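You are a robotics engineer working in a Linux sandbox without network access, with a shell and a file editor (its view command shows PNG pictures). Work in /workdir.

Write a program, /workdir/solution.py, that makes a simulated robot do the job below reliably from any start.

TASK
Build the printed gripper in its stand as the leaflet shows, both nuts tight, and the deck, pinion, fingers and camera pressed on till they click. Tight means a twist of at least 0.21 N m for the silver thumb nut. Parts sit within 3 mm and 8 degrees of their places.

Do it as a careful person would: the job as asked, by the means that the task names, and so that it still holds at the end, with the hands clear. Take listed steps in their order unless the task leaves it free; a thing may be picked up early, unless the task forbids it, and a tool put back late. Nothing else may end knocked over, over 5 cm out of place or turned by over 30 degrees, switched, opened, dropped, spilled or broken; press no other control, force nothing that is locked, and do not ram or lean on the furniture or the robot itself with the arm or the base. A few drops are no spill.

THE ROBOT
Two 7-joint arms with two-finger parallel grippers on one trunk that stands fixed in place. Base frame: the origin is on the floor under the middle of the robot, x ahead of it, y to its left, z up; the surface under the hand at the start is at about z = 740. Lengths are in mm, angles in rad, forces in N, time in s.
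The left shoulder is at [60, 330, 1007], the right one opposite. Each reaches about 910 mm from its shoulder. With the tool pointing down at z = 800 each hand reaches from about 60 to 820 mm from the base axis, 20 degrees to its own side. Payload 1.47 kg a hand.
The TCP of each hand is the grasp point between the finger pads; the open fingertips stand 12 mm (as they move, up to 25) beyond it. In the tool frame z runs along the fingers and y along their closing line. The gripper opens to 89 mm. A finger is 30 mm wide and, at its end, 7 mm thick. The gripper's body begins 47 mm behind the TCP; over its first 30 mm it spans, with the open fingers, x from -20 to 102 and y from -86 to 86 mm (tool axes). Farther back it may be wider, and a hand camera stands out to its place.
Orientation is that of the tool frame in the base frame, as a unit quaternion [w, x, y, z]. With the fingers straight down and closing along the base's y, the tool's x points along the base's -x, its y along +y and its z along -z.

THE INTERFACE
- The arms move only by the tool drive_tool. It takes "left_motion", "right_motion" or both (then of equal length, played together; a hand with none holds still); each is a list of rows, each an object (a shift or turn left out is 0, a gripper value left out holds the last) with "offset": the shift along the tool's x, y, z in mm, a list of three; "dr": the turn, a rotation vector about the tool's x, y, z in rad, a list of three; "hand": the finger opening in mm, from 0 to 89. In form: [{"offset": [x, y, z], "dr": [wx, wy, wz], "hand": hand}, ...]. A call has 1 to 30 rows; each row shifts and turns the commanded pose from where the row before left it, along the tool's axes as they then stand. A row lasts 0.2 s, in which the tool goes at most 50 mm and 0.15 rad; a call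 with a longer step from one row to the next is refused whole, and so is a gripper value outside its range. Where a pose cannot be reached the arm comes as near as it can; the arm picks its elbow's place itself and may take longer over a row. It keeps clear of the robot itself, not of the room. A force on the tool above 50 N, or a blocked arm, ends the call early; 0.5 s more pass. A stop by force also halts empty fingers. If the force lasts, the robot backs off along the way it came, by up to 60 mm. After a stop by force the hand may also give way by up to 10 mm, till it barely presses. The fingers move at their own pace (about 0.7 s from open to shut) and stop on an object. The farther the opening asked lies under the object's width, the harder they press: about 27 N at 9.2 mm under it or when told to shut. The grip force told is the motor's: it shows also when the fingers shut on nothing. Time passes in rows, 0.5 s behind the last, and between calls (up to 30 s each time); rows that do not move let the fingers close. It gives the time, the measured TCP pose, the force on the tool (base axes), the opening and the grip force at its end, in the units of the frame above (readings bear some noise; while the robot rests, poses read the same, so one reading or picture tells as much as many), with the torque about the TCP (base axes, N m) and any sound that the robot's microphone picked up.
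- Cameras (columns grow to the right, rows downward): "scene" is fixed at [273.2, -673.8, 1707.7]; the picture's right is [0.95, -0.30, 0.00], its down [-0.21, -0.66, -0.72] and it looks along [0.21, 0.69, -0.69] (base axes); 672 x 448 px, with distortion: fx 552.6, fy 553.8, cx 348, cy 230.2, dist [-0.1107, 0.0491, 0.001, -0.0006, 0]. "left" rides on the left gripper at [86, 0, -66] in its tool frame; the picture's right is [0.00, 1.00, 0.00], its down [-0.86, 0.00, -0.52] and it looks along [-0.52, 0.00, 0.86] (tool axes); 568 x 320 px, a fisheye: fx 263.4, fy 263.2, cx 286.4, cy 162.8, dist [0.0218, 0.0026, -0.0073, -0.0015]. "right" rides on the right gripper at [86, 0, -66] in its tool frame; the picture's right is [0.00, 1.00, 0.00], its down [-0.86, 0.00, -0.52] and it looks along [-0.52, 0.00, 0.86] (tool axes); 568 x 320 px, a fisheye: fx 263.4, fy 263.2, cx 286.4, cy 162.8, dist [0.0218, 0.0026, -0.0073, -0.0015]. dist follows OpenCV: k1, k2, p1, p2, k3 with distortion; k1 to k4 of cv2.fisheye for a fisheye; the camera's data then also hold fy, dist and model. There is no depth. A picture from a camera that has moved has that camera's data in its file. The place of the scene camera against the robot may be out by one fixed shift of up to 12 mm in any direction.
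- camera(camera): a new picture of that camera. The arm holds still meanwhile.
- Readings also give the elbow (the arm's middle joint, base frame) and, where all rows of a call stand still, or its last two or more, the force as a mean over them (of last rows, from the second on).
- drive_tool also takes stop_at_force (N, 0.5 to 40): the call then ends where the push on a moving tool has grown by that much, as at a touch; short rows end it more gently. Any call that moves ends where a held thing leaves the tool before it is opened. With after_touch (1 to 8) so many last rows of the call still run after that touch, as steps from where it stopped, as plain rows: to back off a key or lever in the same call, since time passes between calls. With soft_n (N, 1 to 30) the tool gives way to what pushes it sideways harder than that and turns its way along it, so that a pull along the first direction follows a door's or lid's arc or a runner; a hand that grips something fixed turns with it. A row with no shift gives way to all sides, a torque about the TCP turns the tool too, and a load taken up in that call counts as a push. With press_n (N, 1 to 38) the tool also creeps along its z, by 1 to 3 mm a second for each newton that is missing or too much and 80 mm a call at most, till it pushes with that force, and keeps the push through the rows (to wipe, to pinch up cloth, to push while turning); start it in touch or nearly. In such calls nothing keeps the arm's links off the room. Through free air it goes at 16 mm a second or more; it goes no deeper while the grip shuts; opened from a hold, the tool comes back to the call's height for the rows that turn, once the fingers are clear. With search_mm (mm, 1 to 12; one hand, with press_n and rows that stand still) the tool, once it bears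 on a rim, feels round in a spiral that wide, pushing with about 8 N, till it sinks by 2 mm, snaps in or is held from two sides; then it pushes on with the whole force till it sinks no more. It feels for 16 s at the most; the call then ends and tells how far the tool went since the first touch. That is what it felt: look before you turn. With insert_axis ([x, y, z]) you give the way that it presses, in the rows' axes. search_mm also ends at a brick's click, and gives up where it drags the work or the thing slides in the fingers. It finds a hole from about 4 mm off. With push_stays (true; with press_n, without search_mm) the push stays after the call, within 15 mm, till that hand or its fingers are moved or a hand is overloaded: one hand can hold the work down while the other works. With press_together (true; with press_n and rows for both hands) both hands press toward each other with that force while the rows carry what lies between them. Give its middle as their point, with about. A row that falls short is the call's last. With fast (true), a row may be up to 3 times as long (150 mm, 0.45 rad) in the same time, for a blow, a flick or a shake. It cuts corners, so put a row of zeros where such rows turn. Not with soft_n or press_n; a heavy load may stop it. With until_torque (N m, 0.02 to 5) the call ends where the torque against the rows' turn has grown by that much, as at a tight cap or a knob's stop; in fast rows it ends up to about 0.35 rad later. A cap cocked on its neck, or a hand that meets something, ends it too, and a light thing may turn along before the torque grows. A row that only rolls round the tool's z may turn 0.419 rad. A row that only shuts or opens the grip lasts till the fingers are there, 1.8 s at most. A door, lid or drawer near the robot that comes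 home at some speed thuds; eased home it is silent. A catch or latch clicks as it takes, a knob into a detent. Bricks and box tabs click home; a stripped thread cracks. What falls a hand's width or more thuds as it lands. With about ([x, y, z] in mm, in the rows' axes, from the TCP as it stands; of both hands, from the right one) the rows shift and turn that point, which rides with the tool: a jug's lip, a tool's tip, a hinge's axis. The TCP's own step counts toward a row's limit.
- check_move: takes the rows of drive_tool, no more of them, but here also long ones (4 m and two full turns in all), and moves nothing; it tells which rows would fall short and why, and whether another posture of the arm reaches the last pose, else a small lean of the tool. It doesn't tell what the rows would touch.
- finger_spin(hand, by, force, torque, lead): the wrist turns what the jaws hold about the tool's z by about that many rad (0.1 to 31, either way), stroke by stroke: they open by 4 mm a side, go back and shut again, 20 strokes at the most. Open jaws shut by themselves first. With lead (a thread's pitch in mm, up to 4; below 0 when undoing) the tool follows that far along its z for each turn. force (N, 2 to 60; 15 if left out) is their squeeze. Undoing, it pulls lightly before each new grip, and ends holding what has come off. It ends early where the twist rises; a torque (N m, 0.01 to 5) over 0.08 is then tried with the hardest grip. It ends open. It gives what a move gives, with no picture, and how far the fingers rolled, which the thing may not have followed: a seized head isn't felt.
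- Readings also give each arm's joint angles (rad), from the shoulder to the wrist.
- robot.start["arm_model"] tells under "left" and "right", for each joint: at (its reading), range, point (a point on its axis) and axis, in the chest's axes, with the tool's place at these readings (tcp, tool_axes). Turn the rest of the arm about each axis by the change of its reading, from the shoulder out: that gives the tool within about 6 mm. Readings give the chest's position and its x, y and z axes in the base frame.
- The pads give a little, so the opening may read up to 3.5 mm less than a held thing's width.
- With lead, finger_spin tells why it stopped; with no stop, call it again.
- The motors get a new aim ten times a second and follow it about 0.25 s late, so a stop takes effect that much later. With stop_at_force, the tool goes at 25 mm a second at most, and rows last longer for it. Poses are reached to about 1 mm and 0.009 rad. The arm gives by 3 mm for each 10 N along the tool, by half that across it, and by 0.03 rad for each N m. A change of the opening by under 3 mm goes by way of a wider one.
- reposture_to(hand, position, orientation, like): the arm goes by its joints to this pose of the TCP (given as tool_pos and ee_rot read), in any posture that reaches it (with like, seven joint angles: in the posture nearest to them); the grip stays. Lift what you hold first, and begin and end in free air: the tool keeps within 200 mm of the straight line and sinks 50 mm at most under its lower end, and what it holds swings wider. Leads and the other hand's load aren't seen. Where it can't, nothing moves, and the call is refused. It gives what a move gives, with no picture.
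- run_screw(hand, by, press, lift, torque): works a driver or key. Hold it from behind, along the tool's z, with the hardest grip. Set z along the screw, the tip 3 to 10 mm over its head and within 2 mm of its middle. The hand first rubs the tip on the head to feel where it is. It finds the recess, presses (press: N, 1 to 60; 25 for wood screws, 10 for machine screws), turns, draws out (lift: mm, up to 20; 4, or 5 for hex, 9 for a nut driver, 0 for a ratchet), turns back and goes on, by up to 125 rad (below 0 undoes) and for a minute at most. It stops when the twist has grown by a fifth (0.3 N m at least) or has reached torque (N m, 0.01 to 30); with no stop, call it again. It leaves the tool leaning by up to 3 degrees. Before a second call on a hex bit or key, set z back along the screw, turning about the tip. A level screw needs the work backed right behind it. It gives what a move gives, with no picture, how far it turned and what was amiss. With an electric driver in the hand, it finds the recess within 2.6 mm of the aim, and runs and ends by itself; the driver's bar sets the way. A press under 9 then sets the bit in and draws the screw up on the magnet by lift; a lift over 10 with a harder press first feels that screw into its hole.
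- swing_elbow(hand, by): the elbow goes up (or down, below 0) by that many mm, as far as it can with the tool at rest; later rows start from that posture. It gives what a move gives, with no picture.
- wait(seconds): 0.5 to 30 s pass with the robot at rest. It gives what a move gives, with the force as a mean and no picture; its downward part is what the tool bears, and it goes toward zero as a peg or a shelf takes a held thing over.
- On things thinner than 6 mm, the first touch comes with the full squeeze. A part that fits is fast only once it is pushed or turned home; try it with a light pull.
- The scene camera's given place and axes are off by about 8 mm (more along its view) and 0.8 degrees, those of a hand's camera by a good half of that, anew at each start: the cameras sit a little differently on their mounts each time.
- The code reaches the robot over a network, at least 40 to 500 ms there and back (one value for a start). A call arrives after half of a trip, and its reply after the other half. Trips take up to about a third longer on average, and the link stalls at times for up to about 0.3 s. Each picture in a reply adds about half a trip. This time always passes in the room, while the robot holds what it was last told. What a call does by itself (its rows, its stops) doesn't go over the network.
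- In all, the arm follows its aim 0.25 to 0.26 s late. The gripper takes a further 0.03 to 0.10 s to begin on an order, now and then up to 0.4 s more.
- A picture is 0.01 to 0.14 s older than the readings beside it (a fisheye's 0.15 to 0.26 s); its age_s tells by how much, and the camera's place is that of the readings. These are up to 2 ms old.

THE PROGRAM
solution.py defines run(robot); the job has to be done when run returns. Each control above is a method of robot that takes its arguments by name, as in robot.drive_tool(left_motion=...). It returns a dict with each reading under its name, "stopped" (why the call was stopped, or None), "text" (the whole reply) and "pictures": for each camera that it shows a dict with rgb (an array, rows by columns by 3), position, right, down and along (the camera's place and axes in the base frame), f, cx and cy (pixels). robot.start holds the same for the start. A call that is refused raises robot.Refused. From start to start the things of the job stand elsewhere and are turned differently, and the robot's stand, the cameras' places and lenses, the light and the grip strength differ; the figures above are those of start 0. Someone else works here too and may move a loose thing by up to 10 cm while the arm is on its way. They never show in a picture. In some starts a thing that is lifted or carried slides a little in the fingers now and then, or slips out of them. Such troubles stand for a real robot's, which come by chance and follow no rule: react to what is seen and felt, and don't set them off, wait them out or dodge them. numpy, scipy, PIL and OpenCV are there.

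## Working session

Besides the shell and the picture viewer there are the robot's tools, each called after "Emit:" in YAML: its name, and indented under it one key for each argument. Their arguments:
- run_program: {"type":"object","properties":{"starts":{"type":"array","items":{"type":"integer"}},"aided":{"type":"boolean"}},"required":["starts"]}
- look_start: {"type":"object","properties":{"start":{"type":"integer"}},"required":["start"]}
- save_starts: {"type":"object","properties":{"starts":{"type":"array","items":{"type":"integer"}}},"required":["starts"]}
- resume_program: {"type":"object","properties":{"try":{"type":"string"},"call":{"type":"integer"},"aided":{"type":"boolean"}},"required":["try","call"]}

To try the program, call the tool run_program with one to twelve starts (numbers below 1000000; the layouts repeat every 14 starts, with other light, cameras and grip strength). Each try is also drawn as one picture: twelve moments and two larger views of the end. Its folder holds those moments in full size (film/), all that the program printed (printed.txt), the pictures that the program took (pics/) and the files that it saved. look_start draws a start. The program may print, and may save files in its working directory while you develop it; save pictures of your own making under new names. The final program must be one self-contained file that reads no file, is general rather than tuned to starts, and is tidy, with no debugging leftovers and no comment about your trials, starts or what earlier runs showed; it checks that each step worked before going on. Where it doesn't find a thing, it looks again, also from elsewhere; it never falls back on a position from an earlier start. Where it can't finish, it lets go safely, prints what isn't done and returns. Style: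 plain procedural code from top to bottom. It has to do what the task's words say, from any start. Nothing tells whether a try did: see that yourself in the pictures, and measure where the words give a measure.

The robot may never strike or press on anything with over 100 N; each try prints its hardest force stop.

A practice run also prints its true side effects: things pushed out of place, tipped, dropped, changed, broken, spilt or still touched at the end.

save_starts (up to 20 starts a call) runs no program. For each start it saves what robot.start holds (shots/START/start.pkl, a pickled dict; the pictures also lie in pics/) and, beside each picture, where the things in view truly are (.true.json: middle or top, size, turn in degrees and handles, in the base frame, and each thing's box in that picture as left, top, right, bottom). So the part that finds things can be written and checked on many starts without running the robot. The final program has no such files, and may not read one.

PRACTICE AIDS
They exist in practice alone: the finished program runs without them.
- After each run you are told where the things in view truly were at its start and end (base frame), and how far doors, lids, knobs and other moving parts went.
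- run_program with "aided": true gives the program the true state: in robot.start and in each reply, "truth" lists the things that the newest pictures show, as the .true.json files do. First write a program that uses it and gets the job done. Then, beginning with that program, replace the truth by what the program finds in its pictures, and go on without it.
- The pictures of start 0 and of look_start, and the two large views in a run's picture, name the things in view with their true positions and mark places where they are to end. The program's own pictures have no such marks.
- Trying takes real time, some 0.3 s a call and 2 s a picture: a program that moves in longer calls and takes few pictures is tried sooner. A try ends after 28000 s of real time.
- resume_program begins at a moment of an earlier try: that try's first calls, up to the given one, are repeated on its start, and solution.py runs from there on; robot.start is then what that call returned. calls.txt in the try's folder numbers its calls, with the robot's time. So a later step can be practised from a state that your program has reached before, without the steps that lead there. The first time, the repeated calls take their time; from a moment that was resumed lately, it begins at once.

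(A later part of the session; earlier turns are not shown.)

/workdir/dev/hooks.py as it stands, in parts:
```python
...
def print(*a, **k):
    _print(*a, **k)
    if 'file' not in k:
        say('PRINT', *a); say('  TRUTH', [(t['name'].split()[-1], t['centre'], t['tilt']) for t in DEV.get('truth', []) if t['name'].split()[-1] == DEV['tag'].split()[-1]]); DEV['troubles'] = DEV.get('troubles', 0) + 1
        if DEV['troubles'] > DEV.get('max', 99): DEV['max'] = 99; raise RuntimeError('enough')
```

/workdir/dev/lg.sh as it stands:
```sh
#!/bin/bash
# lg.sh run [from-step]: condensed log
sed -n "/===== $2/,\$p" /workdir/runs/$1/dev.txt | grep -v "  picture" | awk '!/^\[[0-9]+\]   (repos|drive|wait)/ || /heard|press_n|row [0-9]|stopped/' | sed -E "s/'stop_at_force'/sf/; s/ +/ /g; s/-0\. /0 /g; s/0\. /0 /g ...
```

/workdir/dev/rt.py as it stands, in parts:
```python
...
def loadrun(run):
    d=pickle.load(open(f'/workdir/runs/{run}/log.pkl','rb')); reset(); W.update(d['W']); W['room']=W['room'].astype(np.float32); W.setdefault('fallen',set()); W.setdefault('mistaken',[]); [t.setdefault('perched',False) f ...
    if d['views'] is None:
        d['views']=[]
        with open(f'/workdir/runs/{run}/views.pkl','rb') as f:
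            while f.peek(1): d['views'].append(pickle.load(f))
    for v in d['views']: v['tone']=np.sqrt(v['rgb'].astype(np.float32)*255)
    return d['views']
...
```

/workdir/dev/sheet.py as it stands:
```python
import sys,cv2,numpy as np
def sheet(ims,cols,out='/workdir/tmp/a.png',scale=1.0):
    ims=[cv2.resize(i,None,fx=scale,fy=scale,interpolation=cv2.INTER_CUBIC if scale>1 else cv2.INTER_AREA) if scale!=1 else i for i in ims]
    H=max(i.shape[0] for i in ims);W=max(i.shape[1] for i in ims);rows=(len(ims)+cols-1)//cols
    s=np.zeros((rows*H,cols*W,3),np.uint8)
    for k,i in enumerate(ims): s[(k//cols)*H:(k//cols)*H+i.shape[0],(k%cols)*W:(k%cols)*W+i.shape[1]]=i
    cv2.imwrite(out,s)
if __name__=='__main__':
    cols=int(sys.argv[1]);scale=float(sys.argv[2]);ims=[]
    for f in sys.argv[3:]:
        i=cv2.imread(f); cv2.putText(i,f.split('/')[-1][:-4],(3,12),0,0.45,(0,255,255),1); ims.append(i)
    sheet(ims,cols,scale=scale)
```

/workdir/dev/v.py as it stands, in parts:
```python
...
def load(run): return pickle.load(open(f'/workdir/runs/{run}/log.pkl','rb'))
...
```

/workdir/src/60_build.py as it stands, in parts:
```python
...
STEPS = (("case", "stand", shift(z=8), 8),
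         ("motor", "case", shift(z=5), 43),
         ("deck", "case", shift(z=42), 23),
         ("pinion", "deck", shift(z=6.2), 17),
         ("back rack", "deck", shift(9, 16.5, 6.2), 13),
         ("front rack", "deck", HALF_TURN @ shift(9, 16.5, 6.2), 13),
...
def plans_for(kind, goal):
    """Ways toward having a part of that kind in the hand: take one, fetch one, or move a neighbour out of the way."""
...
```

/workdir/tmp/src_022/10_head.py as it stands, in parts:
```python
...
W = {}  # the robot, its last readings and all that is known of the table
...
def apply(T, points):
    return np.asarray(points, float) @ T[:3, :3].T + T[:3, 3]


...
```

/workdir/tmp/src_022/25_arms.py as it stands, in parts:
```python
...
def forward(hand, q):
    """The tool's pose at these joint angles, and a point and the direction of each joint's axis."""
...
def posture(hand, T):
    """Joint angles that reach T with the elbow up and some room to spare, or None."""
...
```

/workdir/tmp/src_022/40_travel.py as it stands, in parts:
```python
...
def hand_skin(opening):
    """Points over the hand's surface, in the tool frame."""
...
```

Emit:
run_program:
  starts: [20,22,21,23,25,26,27,28,29]
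  aided: true

```text
start 20: the program ran to its end; ended at 1263 s after 568 calls; force stops 0; side effects: none; picture: runs/023_start20/film.png
truly, at the start (base frame, mm): motor case middle [391.0, 235.0, 764.0], turned -72.0 degrees; stepper motor middle [645.0, 313.0, 770.0], turned 17.0 degrees; deck cover middle [779.0, 110.0, 756.0], turned -89.0 degrees; camera mast middle [680.0, -164.0, 773.0], turned -70.0 degrees; driver board middle [422.0, -64.0, 746.0], turned -56.0 degrees; toothed rack middle [539.0, 349.0, 759.0], turned 126.0 degrees; rubber tip middle [361.0, -63.0, 752.0], turned 179.0 degrees; toothed rack middle [714.0, 61.0, 759.0], turned 66.0 degrees; rubber tip middle [526.0, -15.0, 752.0], turned -88.0 degrees; slide deck middle [758.0, 370.0, 755.0], turned 113.0 degrees; pinion middle [449.0, 134.0, 751.0], turned -59.0 degrees; wrist camera middle [494.0, -118.0, 753.0], turned -5.0 degrees; gripper finger middle [576.0, -4.0, 769.0], turned 121.0 degrees; silver thumb nut middle [547.0, -100.0, 751.0], turned 139.0 degrees; gripper finger middle [373.0, 2.0, 769.0], turned -149.0 degrees; silver thumb nut middle [508.0, 211.0, 751.0], turned 98.0 degrees
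truly, at the end (base frame, mm): deck cover middle [605.0, 140.0, 811.0], turned -91.0 degrees; camera mast middle [567.0, 140.0, 823.0], turned -92.0 degrees; driver board middle [641.0, 139.0, 813.0], turned -90.0 degrees; rubber tip middle [608.0, 158.0, 868.0], turned -90.0 degrees; rubber tip middle [602.0, 121.0, 868.0], turned 89.0 degrees; slide deck middle [603.0, 140.0, 805.0], turned -90.0 degrees; pinion middle [605.0, 140.0, 807.0], turned -150.0 degrees; wrist camera middle [567.0, 140.0, 856.0], turned 26.0 degrees; gripper finger middle [613.0, 113.0, 847.0], turned -91.0 degrees; silver thumb nut middle [606.0, 214.0, 825.0], turned -99.0 degrees; gripper finger middle [598.0, 166.0, 847.0], turned 90.0 degrees; silver thumb nut middle [605.0, 66.0, 825.0], turned 125.0 degrees; brown mailer left front ear middle [486.0, -484.0, 741.0], turned to -0.0 degrees (shut 90.0, open 0.0); address label middle [576.0, -285.0, 815.0], turned -90.0 degrees; brown mailer left inner wall middle [575.0, -406.0, 741.0], turned to 0.0 degrees (shut 90.0, open 0.0); brown mailer front wall middle [485.0, -600.0, 741.0], turned to 0.0 degrees (shut 90.0, open 0.0)
truly, parts that move: brown mailer left front ear turns from 90 (shut) to 0 (open) degrees: -0 at the start, -0 to -0 on the way, -0 at the end; brown mailer left inner wall turns from 90 (shut) to 0 (open) degrees: 0 at the start, 0 to 0 on the way, 0 at the end; brown mailer front wall turns from 90 (shut) to 0 (open) degrees: 0 at the start, 0 to 0 on the way, 0 at the end
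undone []

start 22: the program ran to its end; ended at 1726 s after 748 calls; force stops 0; side effects: none; picture: runs/023_start22/film.png
truly, at the start (base frame, mm): motor case middle [525.0, 357.0, 764.0], turned -149.0 degrees; stepper motor middle [530.0, 289.0, 770.0], turned -9.0 degrees; deck cover middle [785.0, 215.0, 756.0], turned -91.0 degrees; camera mast middle [712.0, -78.0, 773.0], turned -115.0 degrees; driver board middle [734.0, 71.0, 746.0], turned 40.0 degrees; toothed rack middle [456.0, 448.0, 759.0], turned 12.0 degrees; rubber tip middle [701.0, 240.0, 752.0], turned 61.0 degrees; toothed rack middle [601.0, 382.0, 759.0], turned -122.0 degrees; rubber tip middle [339.0, 109.0, 752.0], turned 118.0 degrees; slide deck middle [753.0, 411.0, 755.0], turned -102.0 degrees; pinion middle [658.0, 549.0, 751.0], turned -118.0 degrees; wrist camera middle [706.0, 170.0, 753.0], turned -90.0 degrees; gripper finger middle [424.0, 213.0, 769.0], turned 176.0 degrees; silver thumb nut middle [531.0, -66.0, 751.0], turned -85.0 degrees; gripper finger middle [612.0, 85.0, 769.0], turned 75.0 degrees; silver thumb nut middle [615.0, 135.0, 751.0], turned 0.0 degrees
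truly, at the end (base frame, mm): deck cover middle [605.0, 239.0, 811.0], turned -89.0 degrees; camera mast middle [567.0, 239.0, 823.0], turned -177.0 degrees; driver board middle [643.0, 240.0, 813.0], turned -89.0 degrees; rubber tip middle [602.0, 219.0, 868.0], turned 92.0 degrees; toothed rack middle [621.0, 230.0, 815.0], turned -90.0 degrees; rubber tip middle [607.0, 259.0, 868.0], turned -89.0 degrees; slide deck middle [603.0, 240.0, 805.0], turned -89.0 degrees; pinion middle [605.0, 239.0, 807.0], turned -32.0 degrees; wrist camera middle [567.0, 239.0, 856.0], turned -54.0 degrees; gripper finger middle [597.0, 267.0, 847.0], turned 92.0 degrees; silver thumb nut middle [606.0, 166.0, 825.0], turned -21.0 degrees; gripper finger middle [613.0, 211.0, 847.0], turned -88.0 degrees; silver thumb nut middle [604.0, 314.0, 825.0], turned 39.0 degrees; brown mailer left front ear middle [486.0, -384.0, 741.0], turned to -0.0 degrees (shut 90.0, open 0.0); brown mailer front wall middle [485.0, -500.0, 741.0], turned to 0.0 degrees (shut 90.0, open 0.0); brown mailer left outer wall middle [575.0, -375.0, 741.0], turned to -0.0 degrees (shut 90.0, open 0.0)
truly, parts that move: brown mailer left front ear turns from 90 (shut) to 0 (open) degrees: -0 at the start, -0 to -0 on the way, -0 at the end; brown mailer front wall turns from 90 (shut) to 0 (open) degrees: 0 at the start, 0 to 0 on the way, 0 at the end; brown mailer left outer wall turns from 90 (shut) to 0 (open) degrees: -0 at the start, -0 to -0 on the way, -0 at the end
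right nut: the fingers did not shut on the nut
mast: the mast slipped out of the fingers
undone []

start 21: the program ran to its end; ended at 1262 s after 574 calls; force stops 0; side effects: none; picture: runs/023_start21/film.png
truly, at the start (base frame, mm): motor case middle [598.0, 30.0, 764.0], turned -136.0 degrees; stepper motor middle [513.0, 297.0, 770.0], turned -52.0 degrees; deck cover middle [784.0, 88.0, 756.0], turned -87.0 degrees; camera mast middle [759.0, -163.0, 773.0], turned -70.0 degrees; driver board middle [520.0, -178.0, 746.0], turned -119.0 degrees; toothed rack middle [389.0, 303.0, 759.0], turned -155.0 degrees; rubber tip middle [666.0, 65.0, 752.0], turned 142.0 degrees; toothed rack middle [402.0, 106.0, 759.0], turned 174.0 degrees; rubber tip middle [466.0, -77.0, 752.0], turned -12.0 degrees; slide deck middle [660.0, 319.0, 755.0], turned 178.0 degrees; pinion middle [542.0, 200.0, 751.0], turned 127.0 degrees; wrist camera middle [612.0, -65.0, 753.0], turned 21.0 degrees; gripper finger middle [484.0, 103.0, 769.0], turned -30.0 degrees; silver thumb nut middle [655.0, -143.0, 751.0], turned -21.0 degrees; gripper finger middle [693.0, 139.0, 769.0], turned -108.0 degrees; silver thumb nut middle [507.0, -20.0, 751.0], turned 130.0 degrees
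truly, at the end (base frame, mm): deck cover middle [605.0, 140.0, 811.0], turned 90.0 degrees; camera mast middle [567.0, 140.0, 823.0], turned -88.0 degrees; driver board middle [643.0, 140.0, 813.0], turned -90.0 degrees; rubber tip middle [603.0, 120.0, 868.0], turned 91.0 degrees; toothed rack middle [621.0, 131.0, 815.0], turned -89.0 degrees; rubber tip middle [607.0, 157.0, 868.0], turned 89.0 degrees; slide deck middle [602.0, 140.0, 805.0], turned -90.0 degrees; pinion middle [605.0, 140.0, 807.0], turned -30.0 degrees; wrist camera middle [567.0, 140.0, 856.0], turned 53.0 degrees; gripper finger middle [613.0, 112.0, 847.0], turned -89.0 degrees; silver thumb nut middle [605.0, 214.0, 825.0], turned -52.0 degrees; gripper finger middle [597.0, 166.0, 847.0], turned 89.0 degrees; silver thumb nut middle [605.0, 66.0, 825.0], turned 135.0 degrees; brown mailer left front ear middle [486.0, -484.0, 741.0], turned to -0.0 degrees (shut 90.0, open 0.0); address label middle [576.0, -285.0, 815.0], turned -90.0 degrees; brown mailer left inner wall middle [575.0, -406.0, 741.0], turned to 0.0 degrees (shut 90.0, open 0.0)
truly, parts that move: brown mailer left front ear turns from 90 (shut) to 0 (open) degrees: -0 at the start, -0 to -0 on the way, -0 at the end; brown mailer left inner wall turns from 90 (shut) to 0 (open) degrees: 0 at the start, 0 to 0 on the way, 0 at the end
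undone []

start 23: the program ran to its end; ended at 1552 s after 744 calls; force stops 0; side effects: none; picture: runs/023_start23/film.png
truly, at the start (base frame, mm): motor case middle [562.0, 345.0, 764.0], turned 14.0 degrees; stepper motor middle [396.0, 30.0, 770.0], turned 8.0 degrees; deck cover middle [766.0, 210.0, 756.0], turned -94.0 degrees; camera mast middle [756.0, -121.0, 773.0], turned -76.0 degrees; driver board middle [652.0, 256.0, 746.0], turned 123.0 degrees; toothed rack middle [501.0, 378.0, 759.0], turned -81.0 degrees; rubber tip middle [507.0, 246.0, 752.0], turned 6.0 degrees; toothed rack middle [431.0, 270.0, 759.0], turned 142.0 degrees; rubber tip middle [505.0, 78.0, 752.0], turned 93.0 degrees; slide deck middle [726.0, 434.0, 755.0], turned 19.0 degrees; pinion middle [427.0, 197.0, 751.0], turned -146.0 degrees; wrist camera middle [688.0, 156.0, 753.0], turned 61.0 degrees; gripper finger middle [781.0, -221.0, 769.0], turned 14.0 degrees; silver thumb nut middle [439.0, 105.0, 751.0], turned -126.0 degrees; gripper finger middle [324.0, 67.0, 769.0], turned -144.0 degrees; silver thumb nut middle [518.0, 167.0, 751.0], turned 57.0 degrees
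truly, at the end (base frame, mm): deck cover middle [606.0, 140.0, 811.0], turned 89.0 degrees; camera mast middle [567.0, 140.0, 823.0], turned -94.0 degrees; driver board middle [643.0, 139.0, 813.0], turned -91.0 degrees; rubber tip middle [604.0, 121.0, 868.0], turned -92.0 degrees; rubber tip middle [608.0, 159.0, 868.0], turned -92.0 degrees; slide deck middle [603.0, 140.0, 805.0], turned -91.0 degrees; pinion middle [605.0, 140.0, 807.0], turned 120.0 degrees; wrist camera middle [567.0, 140.0, 856.0], turned 58.0 degrees; gripper finger middle [598.0, 167.0, 847.0], turned 88.0 degrees; silver thumb nut middle [606.0, 214.0, 825.0], turned -7.0 degrees; gripper finger middle [614.0, 113.0, 847.0], turned -92.0 degrees; silver thumb nut middle [605.0, 66.0, 825.0], turned 49.0 degrees; brown mailer left front ear middle [486.0, -484.0, 741.0], turned to -0.0 degrees (shut 90.0, open 0.0); address label middle [576.0, -285.0, 815.0], turned -90.0 degrees; brown mailer left inner wall middle [575.0, -406.0, 741.0], turned to 0.0 degrees (shut 90.0, open 0.0); brown mailer front wall middle [485.0, -600.0, 741.0], turned to 0.0 degrees (shut 90.0, open 0.0)
truly, parts that move: brown mailer left front ear turns from 90 (shut) to 0 (open) degrees: -0 at the start, -0 to -0 on the way, -0 at the end; brown mailer left inner wall turns from 90 (shut) to 0 (open) degrees: 0 at the start, 0 to 0 on the way, 0 at the end; brown mailer front wall turns from 90 (shut) to 0 (open) degrees: 0 at the start, 0 to 0 on the way, 0 at the end
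right tip: the tip did not go in
undone []

start 25: the program ran to its end; ended at 1651 s after 673 calls; force stops 0; side effects: none; picture: runs/023_start25/film.png
truly, at the start (base frame, mm): motor case middle [546.0, 182.0, 764.0], turned 97.0 degrees; stepper motor middle [638.0, 251.0, 770.0], turned 158.0 degrees; deck cover middle [799.0, 101.0, 756.0], turned -106.0 degrees; camera mast middle [835.0, -139.0, 773.0], turned -106.0 degrees; driver board middle [435.0, 10.0, 746.0], turned 133.0 degrees; toothed rack middle [389.0, 416.0, 759.0], turned 178.0 degrees; rubber tip middle [555.0, 110.0, 752.0], turned 176.0 degrees; toothed rack middle [652.0, 30.0, 759.0], turned 24.0 degrees; rubber tip middle [601.0, -26.0, 752.0], turned 21.0 degrees; slide deck middle [780.0, 296.0, 755.0], turned 83.0 degrees; pinion middle [682.0, 381.0, 751.0], turned -91.0 degrees; wrist camera middle [570.0, -160.0, 753.0], turned -110.0 degrees; gripper finger middle [749.0, -131.0, 769.0], turned 59.0 degrees; silver thumb nut middle [717.0, 21.0, 751.0], turned 162.0 degrees; gripper finger middle [542.0, 18.0, 769.0], turned 68.0 degrees; silver thumb nut middle [647.0, -130.0, 751.0], turned 113.0 degrees
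truly, at the end (base frame, mm): deck cover middle [656.0, 139.0, 811.0], turned 90.0 degrees; camera mast middle [617.0, 140.0, 823.0], turned -92.0 degrees; driver board middle [693.0, 140.0, 813.0], turned -90.0 degrees; rubber tip middle [653.0, 122.0, 868.0], turned 89.0 degrees; rubber tip middle [658.0, 158.0, 868.0], turned 89.0 degrees; slide deck middle [653.0, 140.0, 805.0], turned -90.0 degrees; pinion middle [655.0, 140.0, 807.0], turned -150.0 degrees; wrist camera middle [617.0, 140.0, 856.0], turned -55.0 degrees; gripper finger middle [648.0, 167.0, 847.0], turned 90.0 degrees; silver thumb nut middle [655.0, 66.0, 825.0], turned 166.0 degrees; gripper finger middle [663.0, 113.0, 847.0], turned -91.0 degrees; silver thumb nut middle [655.0, 214.0, 825.0], turned 93.0 degrees; brown mailer left front ear middle [536.0, -484.0, 741.0], turned to -0.0 degrees (shut 90.0, open 0.0); address label middle [626.0, -285.0, 815.0], turned -90.0 degrees; brown mailer front wall middle [535.0, -600.0, 741.0], turned to 0.0 degrees (shut 90.0, open 0.0); brown mailer left inner wall middle [625.0, -406.0, 741.0], turned to 0.0 degrees (shut 90.0, open 0.0)
truly, parts that move: brown mailer left front ear turns from 90 (shut) to 0 (open) degrees: -0 at the start, -0 to -0 on the way, -0 at the end; brown mailer front wall turns from 90 (shut) to 0 (open) degrees: 0 at the start, 0 to 0 on the way, 0 at the end; brown mailer left inner wall turns from 90 (shut) to 0 (open) degrees: 0 at the start, 0 to 0 on the way, 0 at the end
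case: the case slipped out of the fingers
undone []

start 26: the program ran to its end; ended at 1499 s after 665 calls; force stops 0; side effects: none; picture: runs/023_start26/film.png
truly, at the start (base frame, mm): motor case middle [502.0, 310.0, 764.0], turned 65.0 degrees; stepper motor middle [375.0, 402.0, 770.0], turned 77.0 degrees; deck cover middle [720.0, 97.0, 756.0], turned -84.0 degrees; camera mast middle [719.0, -101.0, 773.0], turned -103.0 degrees; driver board middle [538.0, -116.0, 746.0], turned 119.0 degrees; toothed rack middle [563.0, 398.0, 759.0], turned -134.0 degrees; rubber tip middle [473.0, 81.0, 752.0], turned -22.0 degrees; toothed rack middle [459.0, 190.0, 759.0], turned -11.0 degrees; rubber tip middle [408.0, 55.0, 752.0], turned 65.0 degrees; slide deck middle [755.0, 377.0, 755.0], turned -84.0 degrees; pinion middle [779.0, 242.0, 751.0], turned -106.0 degrees; wrist camera middle [534.0, 31.0, 753.0], turned 36.0 degrees; gripper finger middle [732.0, -205.0, 769.0], turned 179.0 degrees; silver thumb nut middle [538.0, 230.0, 751.0], turned -10.0 degrees; gripper finger middle [474.0, -203.0, 769.0], turned 67.0 degrees; silver thumb nut middle [651.0, 239.0, 751.0], turned -152.0 degrees
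truly, at the end (base frame, mm): motor case middle [605.0, 140.0, 772.0], turned -90.0 degrees; deck cover middle [606.0, 139.0, 811.0], turned -90.0 degrees; camera mast middle [568.0, 140.0, 823.0], turned -90.0 degrees; driver board middle [643.0, 139.0, 813.0], turned -90.0 degrees; rubber tip middle [603.0, 121.0, 868.0], turned 89.0 degrees; rubber tip middle [609.0, 158.0, 868.0], turned 92.0 degrees; slide deck middle [603.0, 140.0, 805.0], turned -90.0 degrees; pinion middle [605.0, 139.0, 807.0], turned 0.0 degrees; wrist camera middle [568.0, 140.0, 856.0], turned 37.0 degrees; gripper finger middle [598.0, 166.0, 847.0], turned 92.0 degrees; silver thumb nut middle [605.0, 66.0, 825.0], turned -3.0 degrees; gripper finger middle [613.0, 113.0, 847.0], turned -91.0 degrees; silver thumb nut middle [606.0, 214.0, 825.0], turned -49.0 degrees; brown mailer left front ear middle [486.0, -484.0, 741.0], turned to -0.0 degrees (shut 90.0, open 0.0); address label middle [576.0, -285.0, 815.0], turned -90.0 degrees; brown mailer left inner wall middle [575.0, -406.0, 741.0], turned to 0.0 degrees (shut 90.0, open 0.0)
truly, parts that move: brown mailer left front ear turns from 90 (shut) to 0 (open) degrees: -0 at the start, -0 to -0 on the way, -0 at the end; brown mailer left inner wall turns from 90 (shut) to 0 (open) degrees: 0 at the start, 0 to 0 on the way, 0 at the end
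deck: the left arm was stopped on its way: stopped (left hand): the arm was blocked (forearm on something outside); the commanded pose is now the measured one
undone []

start 27: the program ran to its end; ended at 1359 s after 631 calls; force stops 0; side effects: none; picture: runs/023_start27/film.png
truly, at the start (base frame, mm): motor case middle [600.0, 379.0, 764.0], turned 57.0 degrees; stepper motor middle [547.0, 156.0, 770.0], turned -28.0 degrees; deck cover middle [824.0, 70.0, 756.0], turned -80.0 degrees; camera mast middle [711.0, 33.0, 773.0], turned -119.0 degrees; driver board middle [737.0, -73.0, 746.0], turned -127.0 degrees; toothed rack middle [671.0, 454.0, 759.0], turned -162.0 degrees; rubber tip middle [483.0, 203.0, 752.0], turned -49.0 degrees; toothed rack middle [613.0, 469.0, 759.0], turned 104.0 degrees; rubber tip middle [617.0, 300.0, 752.0], turned -137.0 degrees; slide deck middle [814.0, 404.0, 755.0], turned -100.0 degrees; pinion middle [521.0, 306.0, 751.0], turned 85.0 degrees; wrist camera middle [798.0, -147.0, 753.0], turned -76.0 degrees; gripper finger middle [432.0, 316.0, 769.0], turned 104.0 degrees; silver thumb nut middle [636.0, 29.0, 751.0], turned -20.0 degrees; gripper finger middle [605.0, 86.0, 769.0], turned 26.0 degrees; silver thumb nut middle [556.0, 217.0, 751.0], turned -94.0 degrees
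truly, at the end (base frame, mm): deck cover middle [655.0, 190.0, 811.0], turned 89.0 degrees; camera mast middle [617.0, 190.0, 823.0], turned 179.0 degrees; driver board middle [693.0, 190.0, 813.0], turned -91.0 degrees; rubber tip middle [658.0, 210.0, 868.0], turned 90.0 degrees; rubber tip middle [652.0, 171.0, 868.0], turned 88.0 degrees; slide deck middle [652.0, 190.0, 805.0], turned -91.0 degrees; pinion middle [655.0, 190.0, 807.0], turned -1.0 degrees; wrist camera middle [617.0, 190.0, 856.0], turned -83.0 degrees; gripper finger middle [647.0, 218.0, 847.0], turned 90.0 degrees; silver thumb nut middle [654.0, 116.0, 825.0], turned -13.0 degrees; gripper finger middle [663.0, 163.0, 847.0], turned -92.0 degrees; silver thumb nut middle [655.0, 264.0, 825.0], turned -36.0 degrees; brown mailer left front ear middle [536.0, -434.0, 741.0], turned to -0.0 degrees (shut 90.0, open 0.0); brown mailer front wall middle [535.0, -550.0, 741.0], turned to 0.0 degrees (shut 90.0, open 0.0); address label middle [626.0, -235.0, 815.0], turned -90.0 degrees; brown mailer left inner wall middle [625.0, -356.0, 741.0], turned to 0.0 degrees (shut 90.0, open 0.0)
truly, parts that move: brown mailer left front ear turns from 90 (shut) to 0 (open) degrees: -0 at the start, -0 to -0 on the way, -0 at the end; brown mailer front wall turns from 90 (shut) to 0 (open) degrees: 0 at the start, 0 to 0 on the way, 0 at the end; brown mailer left inner wall turns from 90 (shut) to 0 (open) degrees: 0 at the start, 0 to 0 on the way, 0 at the end
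left nut: the nut is not as it was
undone []

start 28: the program ran to its end; ended at 2290 s after 1016 calls; force stops 0; side effects: none; picture: runs/023_start28/film.png
truly, at the start (base frame, mm): motor case middle [453.0, 391.0, 764.0], turned 92.0 degrees; stepper motor middle [681.0, 47.0, 770.0], turned -40.0 degrees; deck cover middle [756.0, 124.0, 756.0], turned -88.0 degrees; camera mast middle [766.0, -107.0, 773.0], turned -78.0 degrees; driver board middle [509.0, -21.0, 746.0], turned -180.0 degrees; toothed rack middle [559.0, 35.0, 759.0], turned 11.0 degrees; rubber tip middle [431.0, 187.0, 752.0], turned 28.0 degrees; toothed rack middle [486.0, 84.0, 759.0], turned 2.0 degrees; rubber tip middle [502.0, 270.0, 752.0], turned -103.0 degrees; slide deck middle [708.0, 379.0, 755.0], turned -84.0 degrees; pinion middle [429.0, 294.0, 751.0], turned 73.0 degrees; wrist camera middle [424.0, 98.0, 753.0], turned -171.0 degrees; gripper finger middle [569.0, 297.0, 769.0], turned -104.0 degrees; silver thumb nut middle [567.0, -14.0, 751.0], turned 158.0 degrees; gripper finger middle [408.0, -95.0, 769.0], turned -45.0 degrees; silver thumb nut middle [683.0, 112.0, 751.0], turned -18.0 degrees
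truly, at the end (base frame, mm): motor case middle [605.0, 140.0, 772.0], turned -90.0 degrees; deck cover middle [606.0, 139.0, 811.0], turned -90.0 degrees; camera mast middle [568.0, 139.0, 823.0], turned -89.0 degrees; driver board middle [641.0, 140.0, 813.0], turned -90.0 degrees; rubber tip middle [431.0, 187.0, 752.0], turned 28.0 degrees; toothed rack middle [622.0, 124.0, 815.0], turned -90.0 degrees; rubber tip middle [608.0, 160.0, 868.0], turned 92.0 degrees; slide deck middle [603.0, 140.0, 805.0], turned -90.0 degrees; pinion middle [606.0, 140.0, 807.0], turned 149.0 degrees; wrist camera middle [568.0, 139.0, 856.0], turned -131.0 degrees; gripper finger middle [598.0, 168.0, 847.0], turned 92.0 degrees; silver thumb nut middle [606.0, 66.0, 825.0], turned -172.0 degrees; gripper finger middle [408.0, -95.0, 769.0], turned -45.0 degrees; silver thumb nut middle [605.0, 214.0, 825.0], turned 136.0 degrees; brown mailer left front ear middle [486.0, -484.0, 741.0], turned to -0.0 degrees (shut 90.0, open 0.0); address label middle [576.0, -285.0, 815.0], turned -90.0 degrees
truly, parts that move: brown mailer left front ear turns from 90 (shut) to 0 (open) degrees: -0 at the start, -0 to -0 on the way, -0 at the end
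back rack: the rack does not sit in its place
back rack: the left hand was stopped: stopped in row 4 (left hand): the force on the tool changed by as much as was asked; the commanded pose now lies on the row's line, as far along as the tool got
back rack: the left hand was stopped: stopped in row 4 (left hand): the force on the tool changed by as much as was asked; the commanded pose now lies on the row's line, as far along as the tool got
back rack: the left hand was stopped: stopped in row 5 (left hand): the force on the tool changed by as much as was asked; the commanded pose now lies on the row's line, as far along as the tool got
back rack: the left hand was stopped: stopped in row 5 (left hand): the force on the tool changed by as much as was asked; the commanded pose now lies on the row's line, as far along as the tool got
back rack: the left hand was stopped: stopped in row 4 (left hand): the force on the tool changed by as much as was asked; the commanded pose now lies on the row's line, as far along as the tool got
back rack: the left hand was stopped: stopped in row 4 (left hand): the force on the tool changed by as much as was asked; the commanded pose now lies on the row's line, as far along as the tool got
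FAILED the back rack could not be put in
undone ['back rack', 'right finger', 'right tip']

start 29: the program ran to its end; ended at 2439 s after 1021 calls; force stops 0; side effects: none; picture: runs/023_start29/film.png
truly, at the start (base frame, mm): motor case middle [483.0, 301.0, 764.0], turned 116.0 degrees; stepper motor middle [564.0, 354.0, 770.0], turned 4.0 degrees; deck cover middle [748.0, 122.0, 756.0], turned -96.0 degrees; camera mast middle [695.0, -92.0, 773.0], turned -76.0 degrees; driver board middle [471.0, -23.0, 746.0], turned -169.0 degrees; toothed rack middle [491.0, 408.0, 759.0], turned -46.0 degrees; rubber tip middle [555.0, 251.0, 752.0], turned 106.0 degrees; toothed rack middle [656.0, 70.0, 759.0], turned 137.0 degrees; rubber tip middle [665.0, 211.0, 752.0], turned 54.0 degrees; slide deck middle [715.0, 336.0, 755.0], turned 45.0 degrees; pinion middle [498.0, 118.0, 751.0], turned 91.0 degrees; wrist camera middle [588.0, 20.0, 753.0], turned -8.0 degrees; gripper finger middle [447.0, 200.0, 769.0], turned 69.0 degrees; silver thumb nut middle [500.0, 50.0, 751.0], turned 121.0 degrees; gripper finger middle [516.0, -228.0, 769.0], turned -154.0 degrees; silver thumb nut middle [648.0, -159.0, 751.0], turned -102.0 degrees
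truly, at the end (base frame, mm): deck cover middle [606.0, 140.0, 811.0], turned -90.0 degrees; camera mast middle [567.0, 140.0, 823.0], turned -88.0 degrees; driver board middle [643.0, 140.0, 813.0], turned -90.0 degrees; toothed rack middle [589.0, 155.0, 815.0], turned 90.0 degrees; rubber tip middle [603.0, 120.0, 868.0], turned -88.0 degrees; rubber tip middle [371.0, 1.0, 752.0], turned 60.0 degrees; slide deck middle [603.0, 140.0, 805.0], turned -90.0 degrees; pinion middle [605.0, 140.0, 807.0], turned 179.0 degrees; wrist camera middle [567.0, 140.0, 856.0], turned 82.0 degrees; gripper finger middle [613.0, 112.0, 847.0], turned -88.0 degrees; silver thumb nut middle [605.0, 66.0, 825.0], turned 149.0 degrees; gripper finger middle [516.0, -228.0, 769.0], turned -154.0 degrees; silver thumb nut middle [606.0, 214.0, 825.0], turned -128.0 degrees; brown mailer left front ear middle [486.0, -484.0, 741.0], turned to -0.0 degrees (shut 90.0, open 0.0); address label middle [576.0, -285.0, 815.0], turned -90.0 degrees; brown mailer left inner wall middle [575.0, -406.0, 741.0], turned to 0.0 degrees (shut 90.0, open 0.0)
truly, parts that move: brown mailer left front ear turns from 90 (shut) to 0 (open) degrees: -0 at the start, -0 to -0 on the way, -0 at the end; brown mailer left inner wall turns from 90 (shut) to 0 (open) degrees: 0 at the start, 0 to 0 on the way, 0 at the end
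front rack: the rack does not sit in its place
front rack: no rack was seen
front rack: no rack was seen
front rack: no rack was seen
front rack: no rack was seen
front rack: no rack was seen
front rack: no rack was seen
FAILED the front rack could not be put in
mast: the left hand has no clear way
camera: the left hand has no clear way
undone ['front rack', 'left finger', 'left tip']
```

```bash
cd /workdir; grep -h "is_astray" runs/023_start*/dev.txt | sort -k3,3 -k7,7n | awk '{k=$3; n[k]++; if(n[k]<=3 || $4=="True" || $8-$7>0.07) print}'; echo; grep -n -B14 -A8 "PRINT deck" runs/023_start26/dev.txt | cut -c1-260
```

```text
[475] is_astray board False 2s 1 0.24 0.33 [ 6.1 -1.9  6.7  5.4 -1.6 -1.3]
[587] is_astray board False 3s 1 0.25 0.32 [  0.3  -4.    1.8 -29.5   0.2  -0.4]
[815] is_astray board False 4s 2 0.28 0.49 [ 0.1  0.9  0.1 -3.8  0.3  0.4]
[934] is_astray board False 4s 2 0.42 0.55 [-0.1 -1.3 -1.2 -0.4  1.2 -0.4]
[138] is_astray case False 4s 3 0.47 0.5 [ 0.5  0.4  0.4  0.2  0.1 -0.1]
[122] is_astray case False 3s 3 0.51 0.53 [ 0.4  0.5  0.4 -0.1  0.1  0.1]
[104] is_astray case False 3s 3 0.52 0.53 [0.3 0.5 0.5 0.1 0.2 0.5]
[790] is_astray cover False 6s 3 0.55 0.7 [-0.3 -1.   0.   0.9 -0.1 -0.4]
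[625] is_astray cover False 5s 3 0.61 0.64 [ 1.2 -0.4  0.6  0.8  0.3  0.2]
[291] is_astray cover False 6s 3 0.67 0.71 [-0.8  0.5  0.1 -1.  -0.2 -0.1]
[539] is_astray mast False 5s 3 0.53 0.56 [ 0.4  0.8 -0.8 -0.4 -0.8 -4.2]
[545] is_astray mast False 5s 3 0.54 0.56 [ 0.1 -0.3  0.   0.2 -0.5  3.7]
[955] is_astray mast False 4s 3 0.54 0.54 [ 0.3  0.1 -0.   0.7 -0.2  1.9]
[149] is_astray motor False 3s 3 0.35 0.36 [ 0.6 -0.1  0.3  0.7  0.2 -1.2]
[165] is_astray motor False 4s 3 0.37 0.41 [-0.5 -1.   0.6  0.4 -0.2 -0.5]
[222] is_astray motor False 3s 3 0.38 0.38 [ 0.4  0.1  0.2  1.  -0.3  0. ]
[270] is_astray rack True 7s 3 0.19 0.51 [ 7.6 -0.3  0.2  1.  -0.1  0.4]
[216] is_astray rack True 5s 3 0.33 0.63 [ 6.4 -0.3  0.7 -0.9 -1.7 -0.2]
[294] is_astray rack False 4s 3 0.42 0.54 [ 2.  -0.8  0.8 -0.9 -0.9  1.8]
[244] is_astray rack False 6s 3 0.46 0.55 [-1.2 -1.   0.5  1.4 -0.3  1.6]
[239] is_astray rack False 4s 3 0.47 0.58 [ 1.7 -1.4  0.8 -0.2 -0.9  3.6]
[217] is_astray rack False 5s 3 0.52 0.62 [ 1.5 -0.9  0.5 -0.2 -1.2  1.8]
[416] is_astray tip False 4s 3 0.45 0.71 [-0.8  1.4  1.1 -2.1  0.2 -0.6]
[464] is_astray tip False 4s 3 0.54 0.74 [1.2 0.6 1.2 1.8 0.2 0.1]
[543] is_astray tip False 5s 3 0.57 0.69 [ 0.6 -1.   1.1  2.1 -0.7  0.4]
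[769] is_astray tip False 3s 3 0.58 0.65 [ 1.   0.5  1.1  3.  -1.5 -0.8]
[888] is_astray tip False 5s 3 0.58 0.77 [ 1.1  1.3  1.2 -1.2 -0.  -0.6]
[616] is_astray tip False 6s 3 0.6 0.73 [-0.9  0.8  1.5 -2.   1.  -0.6]
[529] is_astray tip False 5s 3 0.68 0.76 [-1.1  0.5  1.3 -1.7  0.2 -0.4]

107-[122]   drive l n=5  [605.0, 138.6, 832.4] F [1.0, 0.7, 0.3] M [-0.01, 0.04, 0.0] w 42.2 0.0  
108-[124]   picture 31:motor
109-[125]   drive l n=1  [605.0, 138.6, 832.4] F [0.1, -0.2, 0.9] M [-0.02, -0.03, -0.04] w 89.0 0.0  
110-[126]   repos l n=0  [621.4, 155.1, 852.9] F [0.2, -0.4, -0.2] M [-0.01, -0.03, 0.01] w 89.0 0.1  
111-[128]   picture 32:motor
112-[129]   repos l n=0  [621.3, 124.1, 852.6] F [-0.6, 0.0, 0.3] M [-0.01, 0.0, 0.01] w 89.0 0.0  
113-[131]   picture 33:motor
114-[131] seen_at [ 0.3 -0.3  0.2] 0.75
115-[131] is_astray motor False 3s 3 0.41 0.42 [ 0.6 -0.6  0.6  0.5 -0.3  0.2]
116-[131]    truth motor [ 1.9  0.4 43.4] yaw 91.0 tilt 0 [753.0, 813.0]
117-[131] CHECKPOINT motor cpu 53s 237 MB 04:39:07
118-[131] ===== deck
119-[132]   drive l n=1  [621.3, 124.2, 852.6] F [-0.4, -0.5, -0.2] M [0.03, 0.02, 0.01] w 64.0 0.1  
120-[133]   repos l n=0  [754.4, 414.7, 831.5] F [0.9, 0.3, 0.2] M [0.01, -0.02, -0.03] w 64.0 0.1 stopped: the arm was blocked (forearm on something outside) the left forearm leant on something, up to 17 N= | stops so far=1
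121:[133] PRINT deck: the left arm was stopped on its way: stopped (left hand): the arm was blocked (forearm on something outside); the commanded pose is now the measured one
122-[133]   TRUTH [('deck', [755.0, 377.0, 755.0], 0)]
123-[134]   repos l n=0  [754.8, 414.7, 832.5] F [0.4, -0.1, 0.0] M [0.01, 0.0, -0.02] w 64.0 0.1  the left forearm leant on something, up to 8 N= | stops so far=1
124-[135]   drive l n=1  [754.8, 414.4, 832.3] F [-0.4, 0.4, -0.1] M [0.0, -0.01, -0.02] w 71.9 0.1  the left forearm leant on something, up to 7 N= | stops so far=1
125-[136]   repos r n=0  [259.9, -370.6, 929.9] F [0.5, -0.3, 0.1] M [0.03, -0.02, 0.0] w 88.6 0.0  the left forearm leant on something, up to 7 N= | stops so far=1
126-[137]   drive r n=1  [259.9, -370.6, 929.9] F [-0.2, 0.1, 0.4] M [-0.01, 0.01, -0.01] w 88.6 0.1  the left forearm leant on something, up to 7 N= | stops so far=1
127-[138]   drive l n=1  [754.7, 414.2, 832.1] F [0.0, -0.6, -0.2] M [-0.02, 0.0, -0.01] w 88.9 0.1  the left forearm leant on something, up to 7 N= | stops so far=1
128-[139]   drive r n=1  [259.8, -370.5, 930.0] F [-1.2, 0.7, 0.0] M [0.03, 0.01, 0.02] w 88.6 0.1  the left forearm leant on something, up to 7 N= | stops so far=1
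129-[140]   repos l n=0  [329.4, 289.2, 999.3] F [0.0, 0.1, -0.8] M [0.0, -0.01, 0.02] w 88.9 0.1  the left forearm leant on something, up to 13 N= | stops so far=1
```

```bash
cd /workdir; dev/lg.sh 023_start28 "back rack" 230 | head -32; echo; dev/lg.sh 023_start29 "front rack" 230 | head -24;  dev/lg.sh 023_start29 "mast" 230 | grep -v "^\[[0-9]*\] off\|drive" | head -30
```

```text
[189] ===== back rack
[193] inspect rack 0.78 [486. 84.] lean 0 moved 1.0
[202] line_up [ 0.6 -0.1 -0.1]
[202] SHIFTED
[205] drive l n=23 {sf: 5} [623.9, 103.4, 836.2] F [-0.1, -0.4, 0.5] M [0.02, -0.01, 0.03] w 8.4 27.7 row 21: TOUCH 
[205] off [-0.6 0.5 0 ]
[216] seen_at [ 0.2 -0.1 -0.4] 0.4
[216] is_astray rack True 5s 3 0.33 0.63 [ 6.4 -0.3 0.7 -0.9 -1.7 -0.2]
[216] PRINT back rack: the rack does not sit in its place
[216] TRUTH [('rack', [389.0, 0.0, 759.0], 0), ('rack', [621.0, 124.0, 815.0], 0)]
[251] found 5s [('cover', [370.0, -221.0], 0, 0.8), ('board', [511.0, -42.0], 90, 0.76), ('tip', [504.0, 270.0], 0, 0.73), ('finger', [571.0, 297.0], 0, 0.71), ('mast', [768.0, -107.0], 0, 0.71), ('tip', [433.0, 187.0], 0, 0.69), 
[261] study rack 11s 0.62 [390 0 759.] lean 0 TRUE [([389.0, 0.0, 759.0], 0), ([621.0, 124.0, 815.0], 0)]
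[280] find_fallen 108s [] TRUE [([389.0, 0.0, 759.0], 0), ([621.0, 124.0, 815.0], 0)]
[284] inspect rack 0.87 [390 -0.] lean 0 moved 0.4
[293] line_up [-0.1 -0.2 -0.1]
[295] drive l n=7 {sf: 5} [625.0, 109.7, 873.1] F [0.4, 0.4, 0.4] M [0.01, -0.04, -0.02] w 8.4 28.4 row 4: TOUCH 
[295] PRINT back rack: the left hand was stopped: stopped in row 4 (left hand): the force on the tool changed by as much as was asked; the commanded pose now lies on the row's line, as far along as the tool got
[295] TRUTH [('rack', [622.0, 131.0, 853.0], 0), ('rack', [621.0, 124.0, 815.0], 0)]
[302] drive l n=12 {sf: 3} [410.6, 1.8, 779.1] F [-0.8, 0.1, 1.0] M [0.01, -0.02, -0.04] w 8.4 28.0 row 10: TOUCH 
[337] found 2s [('cover', [370.0, -220.0], 0, 0.75), ('board', [511.0, -42.0], 90, 0.74), ('finger', [409.0, -95.0], 0, 0.74), ('nut', [685.0, 112.0], 0, 0.71), ('nut', [569.0, -15.0], 0, 0.71), ('finger', [571.0, 297.0], 0, 0.71)
[347] study rack 13s 0.6 [390 0 759.] lean 0 TRUE [([389.0, 0.0, 759.0], 0), ([621.0, 124.0, 815.0], 0)]
[366] find_fallen 105s [] TRUE [([389.0, 0.0, 759.0], 0), ([621.0, 124.0, 815.0], 0)]
[370] inspect rack 0.89 [390 -1.] lean 0 moved 0.0
[379] line_up [-0.2 -0.2 -0.2]
[381] drive l n=7 {sf: 5} [624.6, 111.2, 873.9] F [0.2, 0.7, 0.6] M [0.01, 0.01, 0.01] w 8.1 28.1 row 4: TOUCH 
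[381] PRINT back rack: the left hand was stopped: stopped in row 4 (left hand): the force on the tool changed by as much as was asked; the commanded pose now lies on the row's line, as far along as the tool got
[381] TRUTH [('rack', [623.0, 132.0, 853.0], 0), ('rack', [622.0, 125.0, 815.0], 0)]
[388] drive l n=12 {sf: 3} [409.1, 1.4, 780.0] F [0.9, 0.1, 0.5] M [0.02, 0.02, -0.01] w 8.1 28.8 row 11: TOUCH 
[423] found 4s [('cover', [370.0, -221.0], 0, 0.82), ('finger', [571.0, 297.0], 0, 0.74), ('board', [511.0, -42.0], 90, 0.73), ('tip', [504.0, 270.0], 0, 0.71), ('mast', [768.0, -107.0], 0, 0.7), ('nut', [685.0, 112.0], 0, 0.69), 
[433] study rack 10s 0.62 [390 -1. 759.] lean 0 TRUE [([388.0, -1.0, 759.0], 0), ([621.0, 124.0, 815.0], 0)]
[452] find_fallen 116s [] TRUE [([388.0, -1.0, 759.0], 0), ([621.0, 124.0, 815.0], 0)]
[456] inspect rack 0.85 [390 -1.] lean 0 moved 0.4

[243] ===== front rack
[247] inspect rack 0.72 [491. 407.] lean 0 moved 1.1
[256] line_up [-0.2 -0.6 0 ]
[256] SHIFTED
[259] drive l n=23 {sf: 5} [587.2, 177.6, 835.1] F [-0.7, 0.4, 0.9] M [-0.04, 0.0, 0.02] w 8.3 27.9 row 20: TOUCH 
[259] off [-0.1 0.4 0.3]
[270] seen_at [-0.1 -0.1 -0.1] 0.3
[270] is_astray rack True 7s 3 0.19 0.51 [ 7.6 -0.3 0.2 1. -0.1 0.4]
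[270] PRINT front rack: the rack does not sit in its place
[270] TRUTH [('rack', [589.0, 156.0, 815.0], 0), ('rack', [622.0, 132.0, 815.0], 0)]
[305] found 5s [('cover', [370.0, -160.0], 0, 0.79), ('nut', [500.0, 48.0], 0, 0.71), ('mast', [695.0, -93.0], 0, 0.7), ('nut', [648.0, -160.0], 0, 0.69), ('tip', [371.0, 0.0], 0, 0.68), ('tip', [556.0, 249.0], 0, 0.67), ('block',
[324] find_fallen 144s [] TRUE [([589.0, 156.0, 815.0], 0), ([622.0, 132.0, 815.0], 0)]
[324] PRINT front rack: no rack was seen
[324] TRUTH [('rack', [589.0, 156.0, 815.0], 0), ('rack', [622.0, 132.0, 815.0], 0)]
[359] found 14s [('cover', [369.0, -160.0], 0, 0.73), ('nut', [500.0, 48.0], 0, 0.71), ('mast', [695.0, -93.0], 0, 0.7), ('nut', [648.0, -160.0], 0, 0.68), ('block', [688.0, -61.0], 0, 0.65), ('tip', [555.0, 249.0], 0, 0.63), ('fi
[378] find_fallen 127s [] TRUE [([589.0, 156.0, 815.0], 0), ([622.0, 132.0, 815.0], 0)]
[378] PRINT front rack: no rack was seen
[378] TRUTH [('rack', [589.0, 156.0, 815.0], 0), ('rack', [622.0, 132.0, 815.0], 0)]
[413] found 1s [('cover', [369.0, -160.0], 0, 0.74), ('mast', [695.0, -93.0], 0, 0.72), ('nut', [501.0, 48.0], 0, 0.69), ('block', [688.0, -62.0], 0, 0.65), ('tip', [556.0, 249.0], 0, 0.64), ('nut', [648.0, -160.0], 0, 0.64), ('fi
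[432] find_fallen 154s [] TRUE [([589.0, 156.0, 815.0], 0), ([622.0, 132.0, 815.0], 0)]
[432] PRINT front rack: no rack was seen
[432] TRUTH [('rack', [589.0, 156.0, 815.0], 0), ('rack', [622.0, 132.0, 815.0], 0)]
[467] found 15s [('cover', [370.0, -160.0], 0, 0.73), ('mast', [695.0, -93.0], 0, 0.72), ('nut', [648.0, -160.0], 0, 0.68), ('nut', [500.0, 48.0], 0, 0.68), ('block', [688.0, -61.0], 0, 0.64), ('tip', [556.0, 249.0], 0, 0.63), ('f
[486] find_fallen 148s [] TRUE [([589.0, 156.0, 815.0], 0), ([622.0, 132.0, 815.0], 0)]
[815] ===== mast
[815] plan_fetch mast 1s ('right', 'tilt', 0, 'w', 12, 'to', array([490., 20.]), 'lean', 0)
[820] inspect mast 0.78 [695. -92.] lean 0 moved 1.0
[838] inspect mast 0.62 [491. 18.] lean 0 moved 2.4
[847] line_up [ 0.4 -0.6 0.3]
[854] is_caught False -0.1 [('left_force', [-0.6, -1.4, -0.4]), ('left_mean force', [-0.06, 0.12, 0.03]), ('left_finger_force', 27.4)]
[861] is_caught False -0.1 [('left_force', [0.2, 0.7, -0.3]), ('left_mean force', [-0.04, 0.07, 0.08]), ('left_finger_force', 27.1)]
[868] is_caught False -0.1 [('left_force', [0.9, -0.3, 0.3]), ('left_mean force', [0.11, 0.12, 0.31]), ('left_finger_force', 26.6)]
[875] is_caught False -0.1 [('left_force', [-0.1, -0.6, -0.3]), ('left_mean force', [-0.06, 0.25, 0.36]), ('left_finger_force', 26.4)]
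[876] PRINT mast: the left hand has no clear way
[876] TRUTH [('mast', [571.0, 138.0, 840.0], 0)]
[918] found 4s [('block', [688.0, -61.0], 0, 0.67), ('tip', [371.0, -0.0], 0, 0.66), ('finger', [515.0, -230.0], 0, 0.62), ('camera', [588.0, 18.0], 0, 0.58), ('mast', [492.0, 20.0], 0, 0.5)] missing ['rack']
[922] inspect mast 0.66 [491. 20.] lean 0 moved 1.1
[931] line_up [ 0.8 -0.3 -0.1]
[938] is_caught False 0.4 [('left_force', [0.2, 0.1, -0.8]), ('left_mean force', [0.0, 0.01, 0.12]), ('left_finger_force', 26.6)]
[955] seen_at [0.2 0 1.7] 0.63
[955] is_astray mast False 4s 3 0.54 0.54 [ 0.3 0.1 0 0.7 -0.2 1.9]
[955] truth mast [ -1.2 -37.7 82.7] yaw 4.0 tilt 0 [793.0, 852.0]
[955] CHECKPOINT mast cpu 1177s 246 MB 05:53:25
[955] ===== camera
[956] PRINT camera: the left hand has no clear way
[956] TRUTH [('camera', [588.0, 20.0, 753.0], 0)]
[992] found 2s [('block', [688.0, -62.0], 0, 0.71), ('finger', [515.0, -229.0], 0, 0.63), ('tip', [371.0, -0.0], 0, 0.61), ('camera', [588.0, 18.0], 0, 0.58)] missing ['rack']
[997] inspect camera 0.65 [588. 18.] lean 0 moved 0.7
[1007] line_up [ 0.1 0.3 0 ]
[1014] seen_at [0.3 0.6 0 ] 0.68
[1014] truth camera [ -1.2 -37.7 115.7] yaw 172.0 tilt 0 [843.0, 869.0]
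[1014] CHECKPOINT camera cpu 1183s 246 MB 05:56:00
[1021] PRINT undone ['front rack', 'left finger', 'left tip']
[1021] TRUTH [('camera', [567.0, 140.0, 856.0], 0)]
```

```bash
cd /workdir; grep -n "^13[2-4] " runs/023_start26/calls.txt | cut -c1-300; ls runs/023_start26 runs/023_start26/film | head -50; cd dev; cat > m4.py <<'E'
from rt import *
import rt,gzip,glob
V=loadrun('023_start26'); print('wall',W['wall'],'leaflet',W['leaflet'],W['stand'][:3,3])
S=pickle.load(gzip.open(glob.glob('/workdir/runs/023_start26/state_*_motor.pkl.gz')[0])); W.update(S); W['room']=W['room'].astype(np.float32)
v=V[33]; W['read']={'left_tool_pos':v['tool'][:3,3]-W['bias']['left'],'left_ee_rot':np.roll(Rotation.from_matrix(v['tool'][:3,:3]).as_quat(),1),'left_grip_width':64}
goal=W['built']['case']['pose']@STEPS[2][2]
th,p=next(p for p in plans_for('deck',goal) if p[1]); print(p['above'].round(2),p.get('landing'))
q=posture('left',p['above']); print(q); T,pts,ax=forward('left',q); print(pts.round())
q0=posture('left',v['tool']); print(q0)
for s in np.linspace(0,1,6): print(forward('left',q0+(q-q0)*s)[1][[3,4,5,6]].round().ravel())
print(apply(p['above'],hand_skin(64)).max(0))
E
python3 m4.py
```

```text
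132:132 251.5 s drive_tool
133:133 254.1 s reposture_to
134:134 254.9 s reposture_to
runs/023_start26:
calls.txt
dev.txt
film
film.png
log.pkl
pics
printed.txt
solution.py
state_104_case.pkl.gz
state_131_motor.pkl.gz
state_189_deck.pkl.gz
state_210_pinion.pkl.gz
state_239_backrack.pkl.gz
state_268_frontrack.pkl.gz
state_296_cover.pkl.gz
state_375_rightnut.pkl.gz
state_399_leftnut.pkl.gz
state_420_rightfinger.pkl.gz
state_461_leftfinger.pkl.gz
state_491_righttip.pkl.gz
state_522_lefttip.pkl.gz
state_580_board.pkl.gz
state_59_ready.pkl.gz
state_635_mast.pkl.gz
state_657_camera.pkl.gz
views.pkl

runs/023_start26/film:
00_0s.png
01_43s.png
02_82s.png
03_151s.png
04_214s.png
05_305s.png
06_377s.png
07_542s.png
08_843s.png
09_1130s.png
10_1319s.png
11_1499s.png
wall 494.0 leaflet 850.0 [605.63 140.86 739.63]
[[  0.1   -1.    -0.   754.6 ]
 [ -1.    -0.1    0.   419.21]
 [ -0.     0.    -1.   830.  ]
 [  0.     0.     0.     1.  ]] None
[-0.13  1.    0.    0.91 -0.    1.22 -1.6 ]
[[  60.  330. 1007.]
 [  60.  330. 1007.]
 [ 305.  362. 1165.]
 [ 333.  365. 1120.]
 [ 679.  410. 1077.]
 [ 679.  410. 1077.]
 [ 754.  419.  980.]]
[ 0.37  0.67  0.    1.4  -0.07  1.23 -0.38]
[ 268.  248. 1204.  582.  125. 1109.  582.  125. 1109.  640.  107. 1001.]
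[ 287.  266. 1189.  615.  174. 1104.  615.  174. 1104.  677.  161.  998.]
[ 304.  287. 1173.  642.  228. 1098.  642.  228. 1098.  708.  219.  994.]
[ 317.  311. 1156.  661.  286. 1091.  661.  286. 1091.  731.  283.  990.]
[ 327.  337. 1138.  674.  347. 1084.  674.  347. 1084.  747.  350.  985.]
[ 333.  365. 1120.  679.  410. 1077.  679.  410. 1077.  754.  419.  980.]
[ 836.99  478.41 1015.  ]
```

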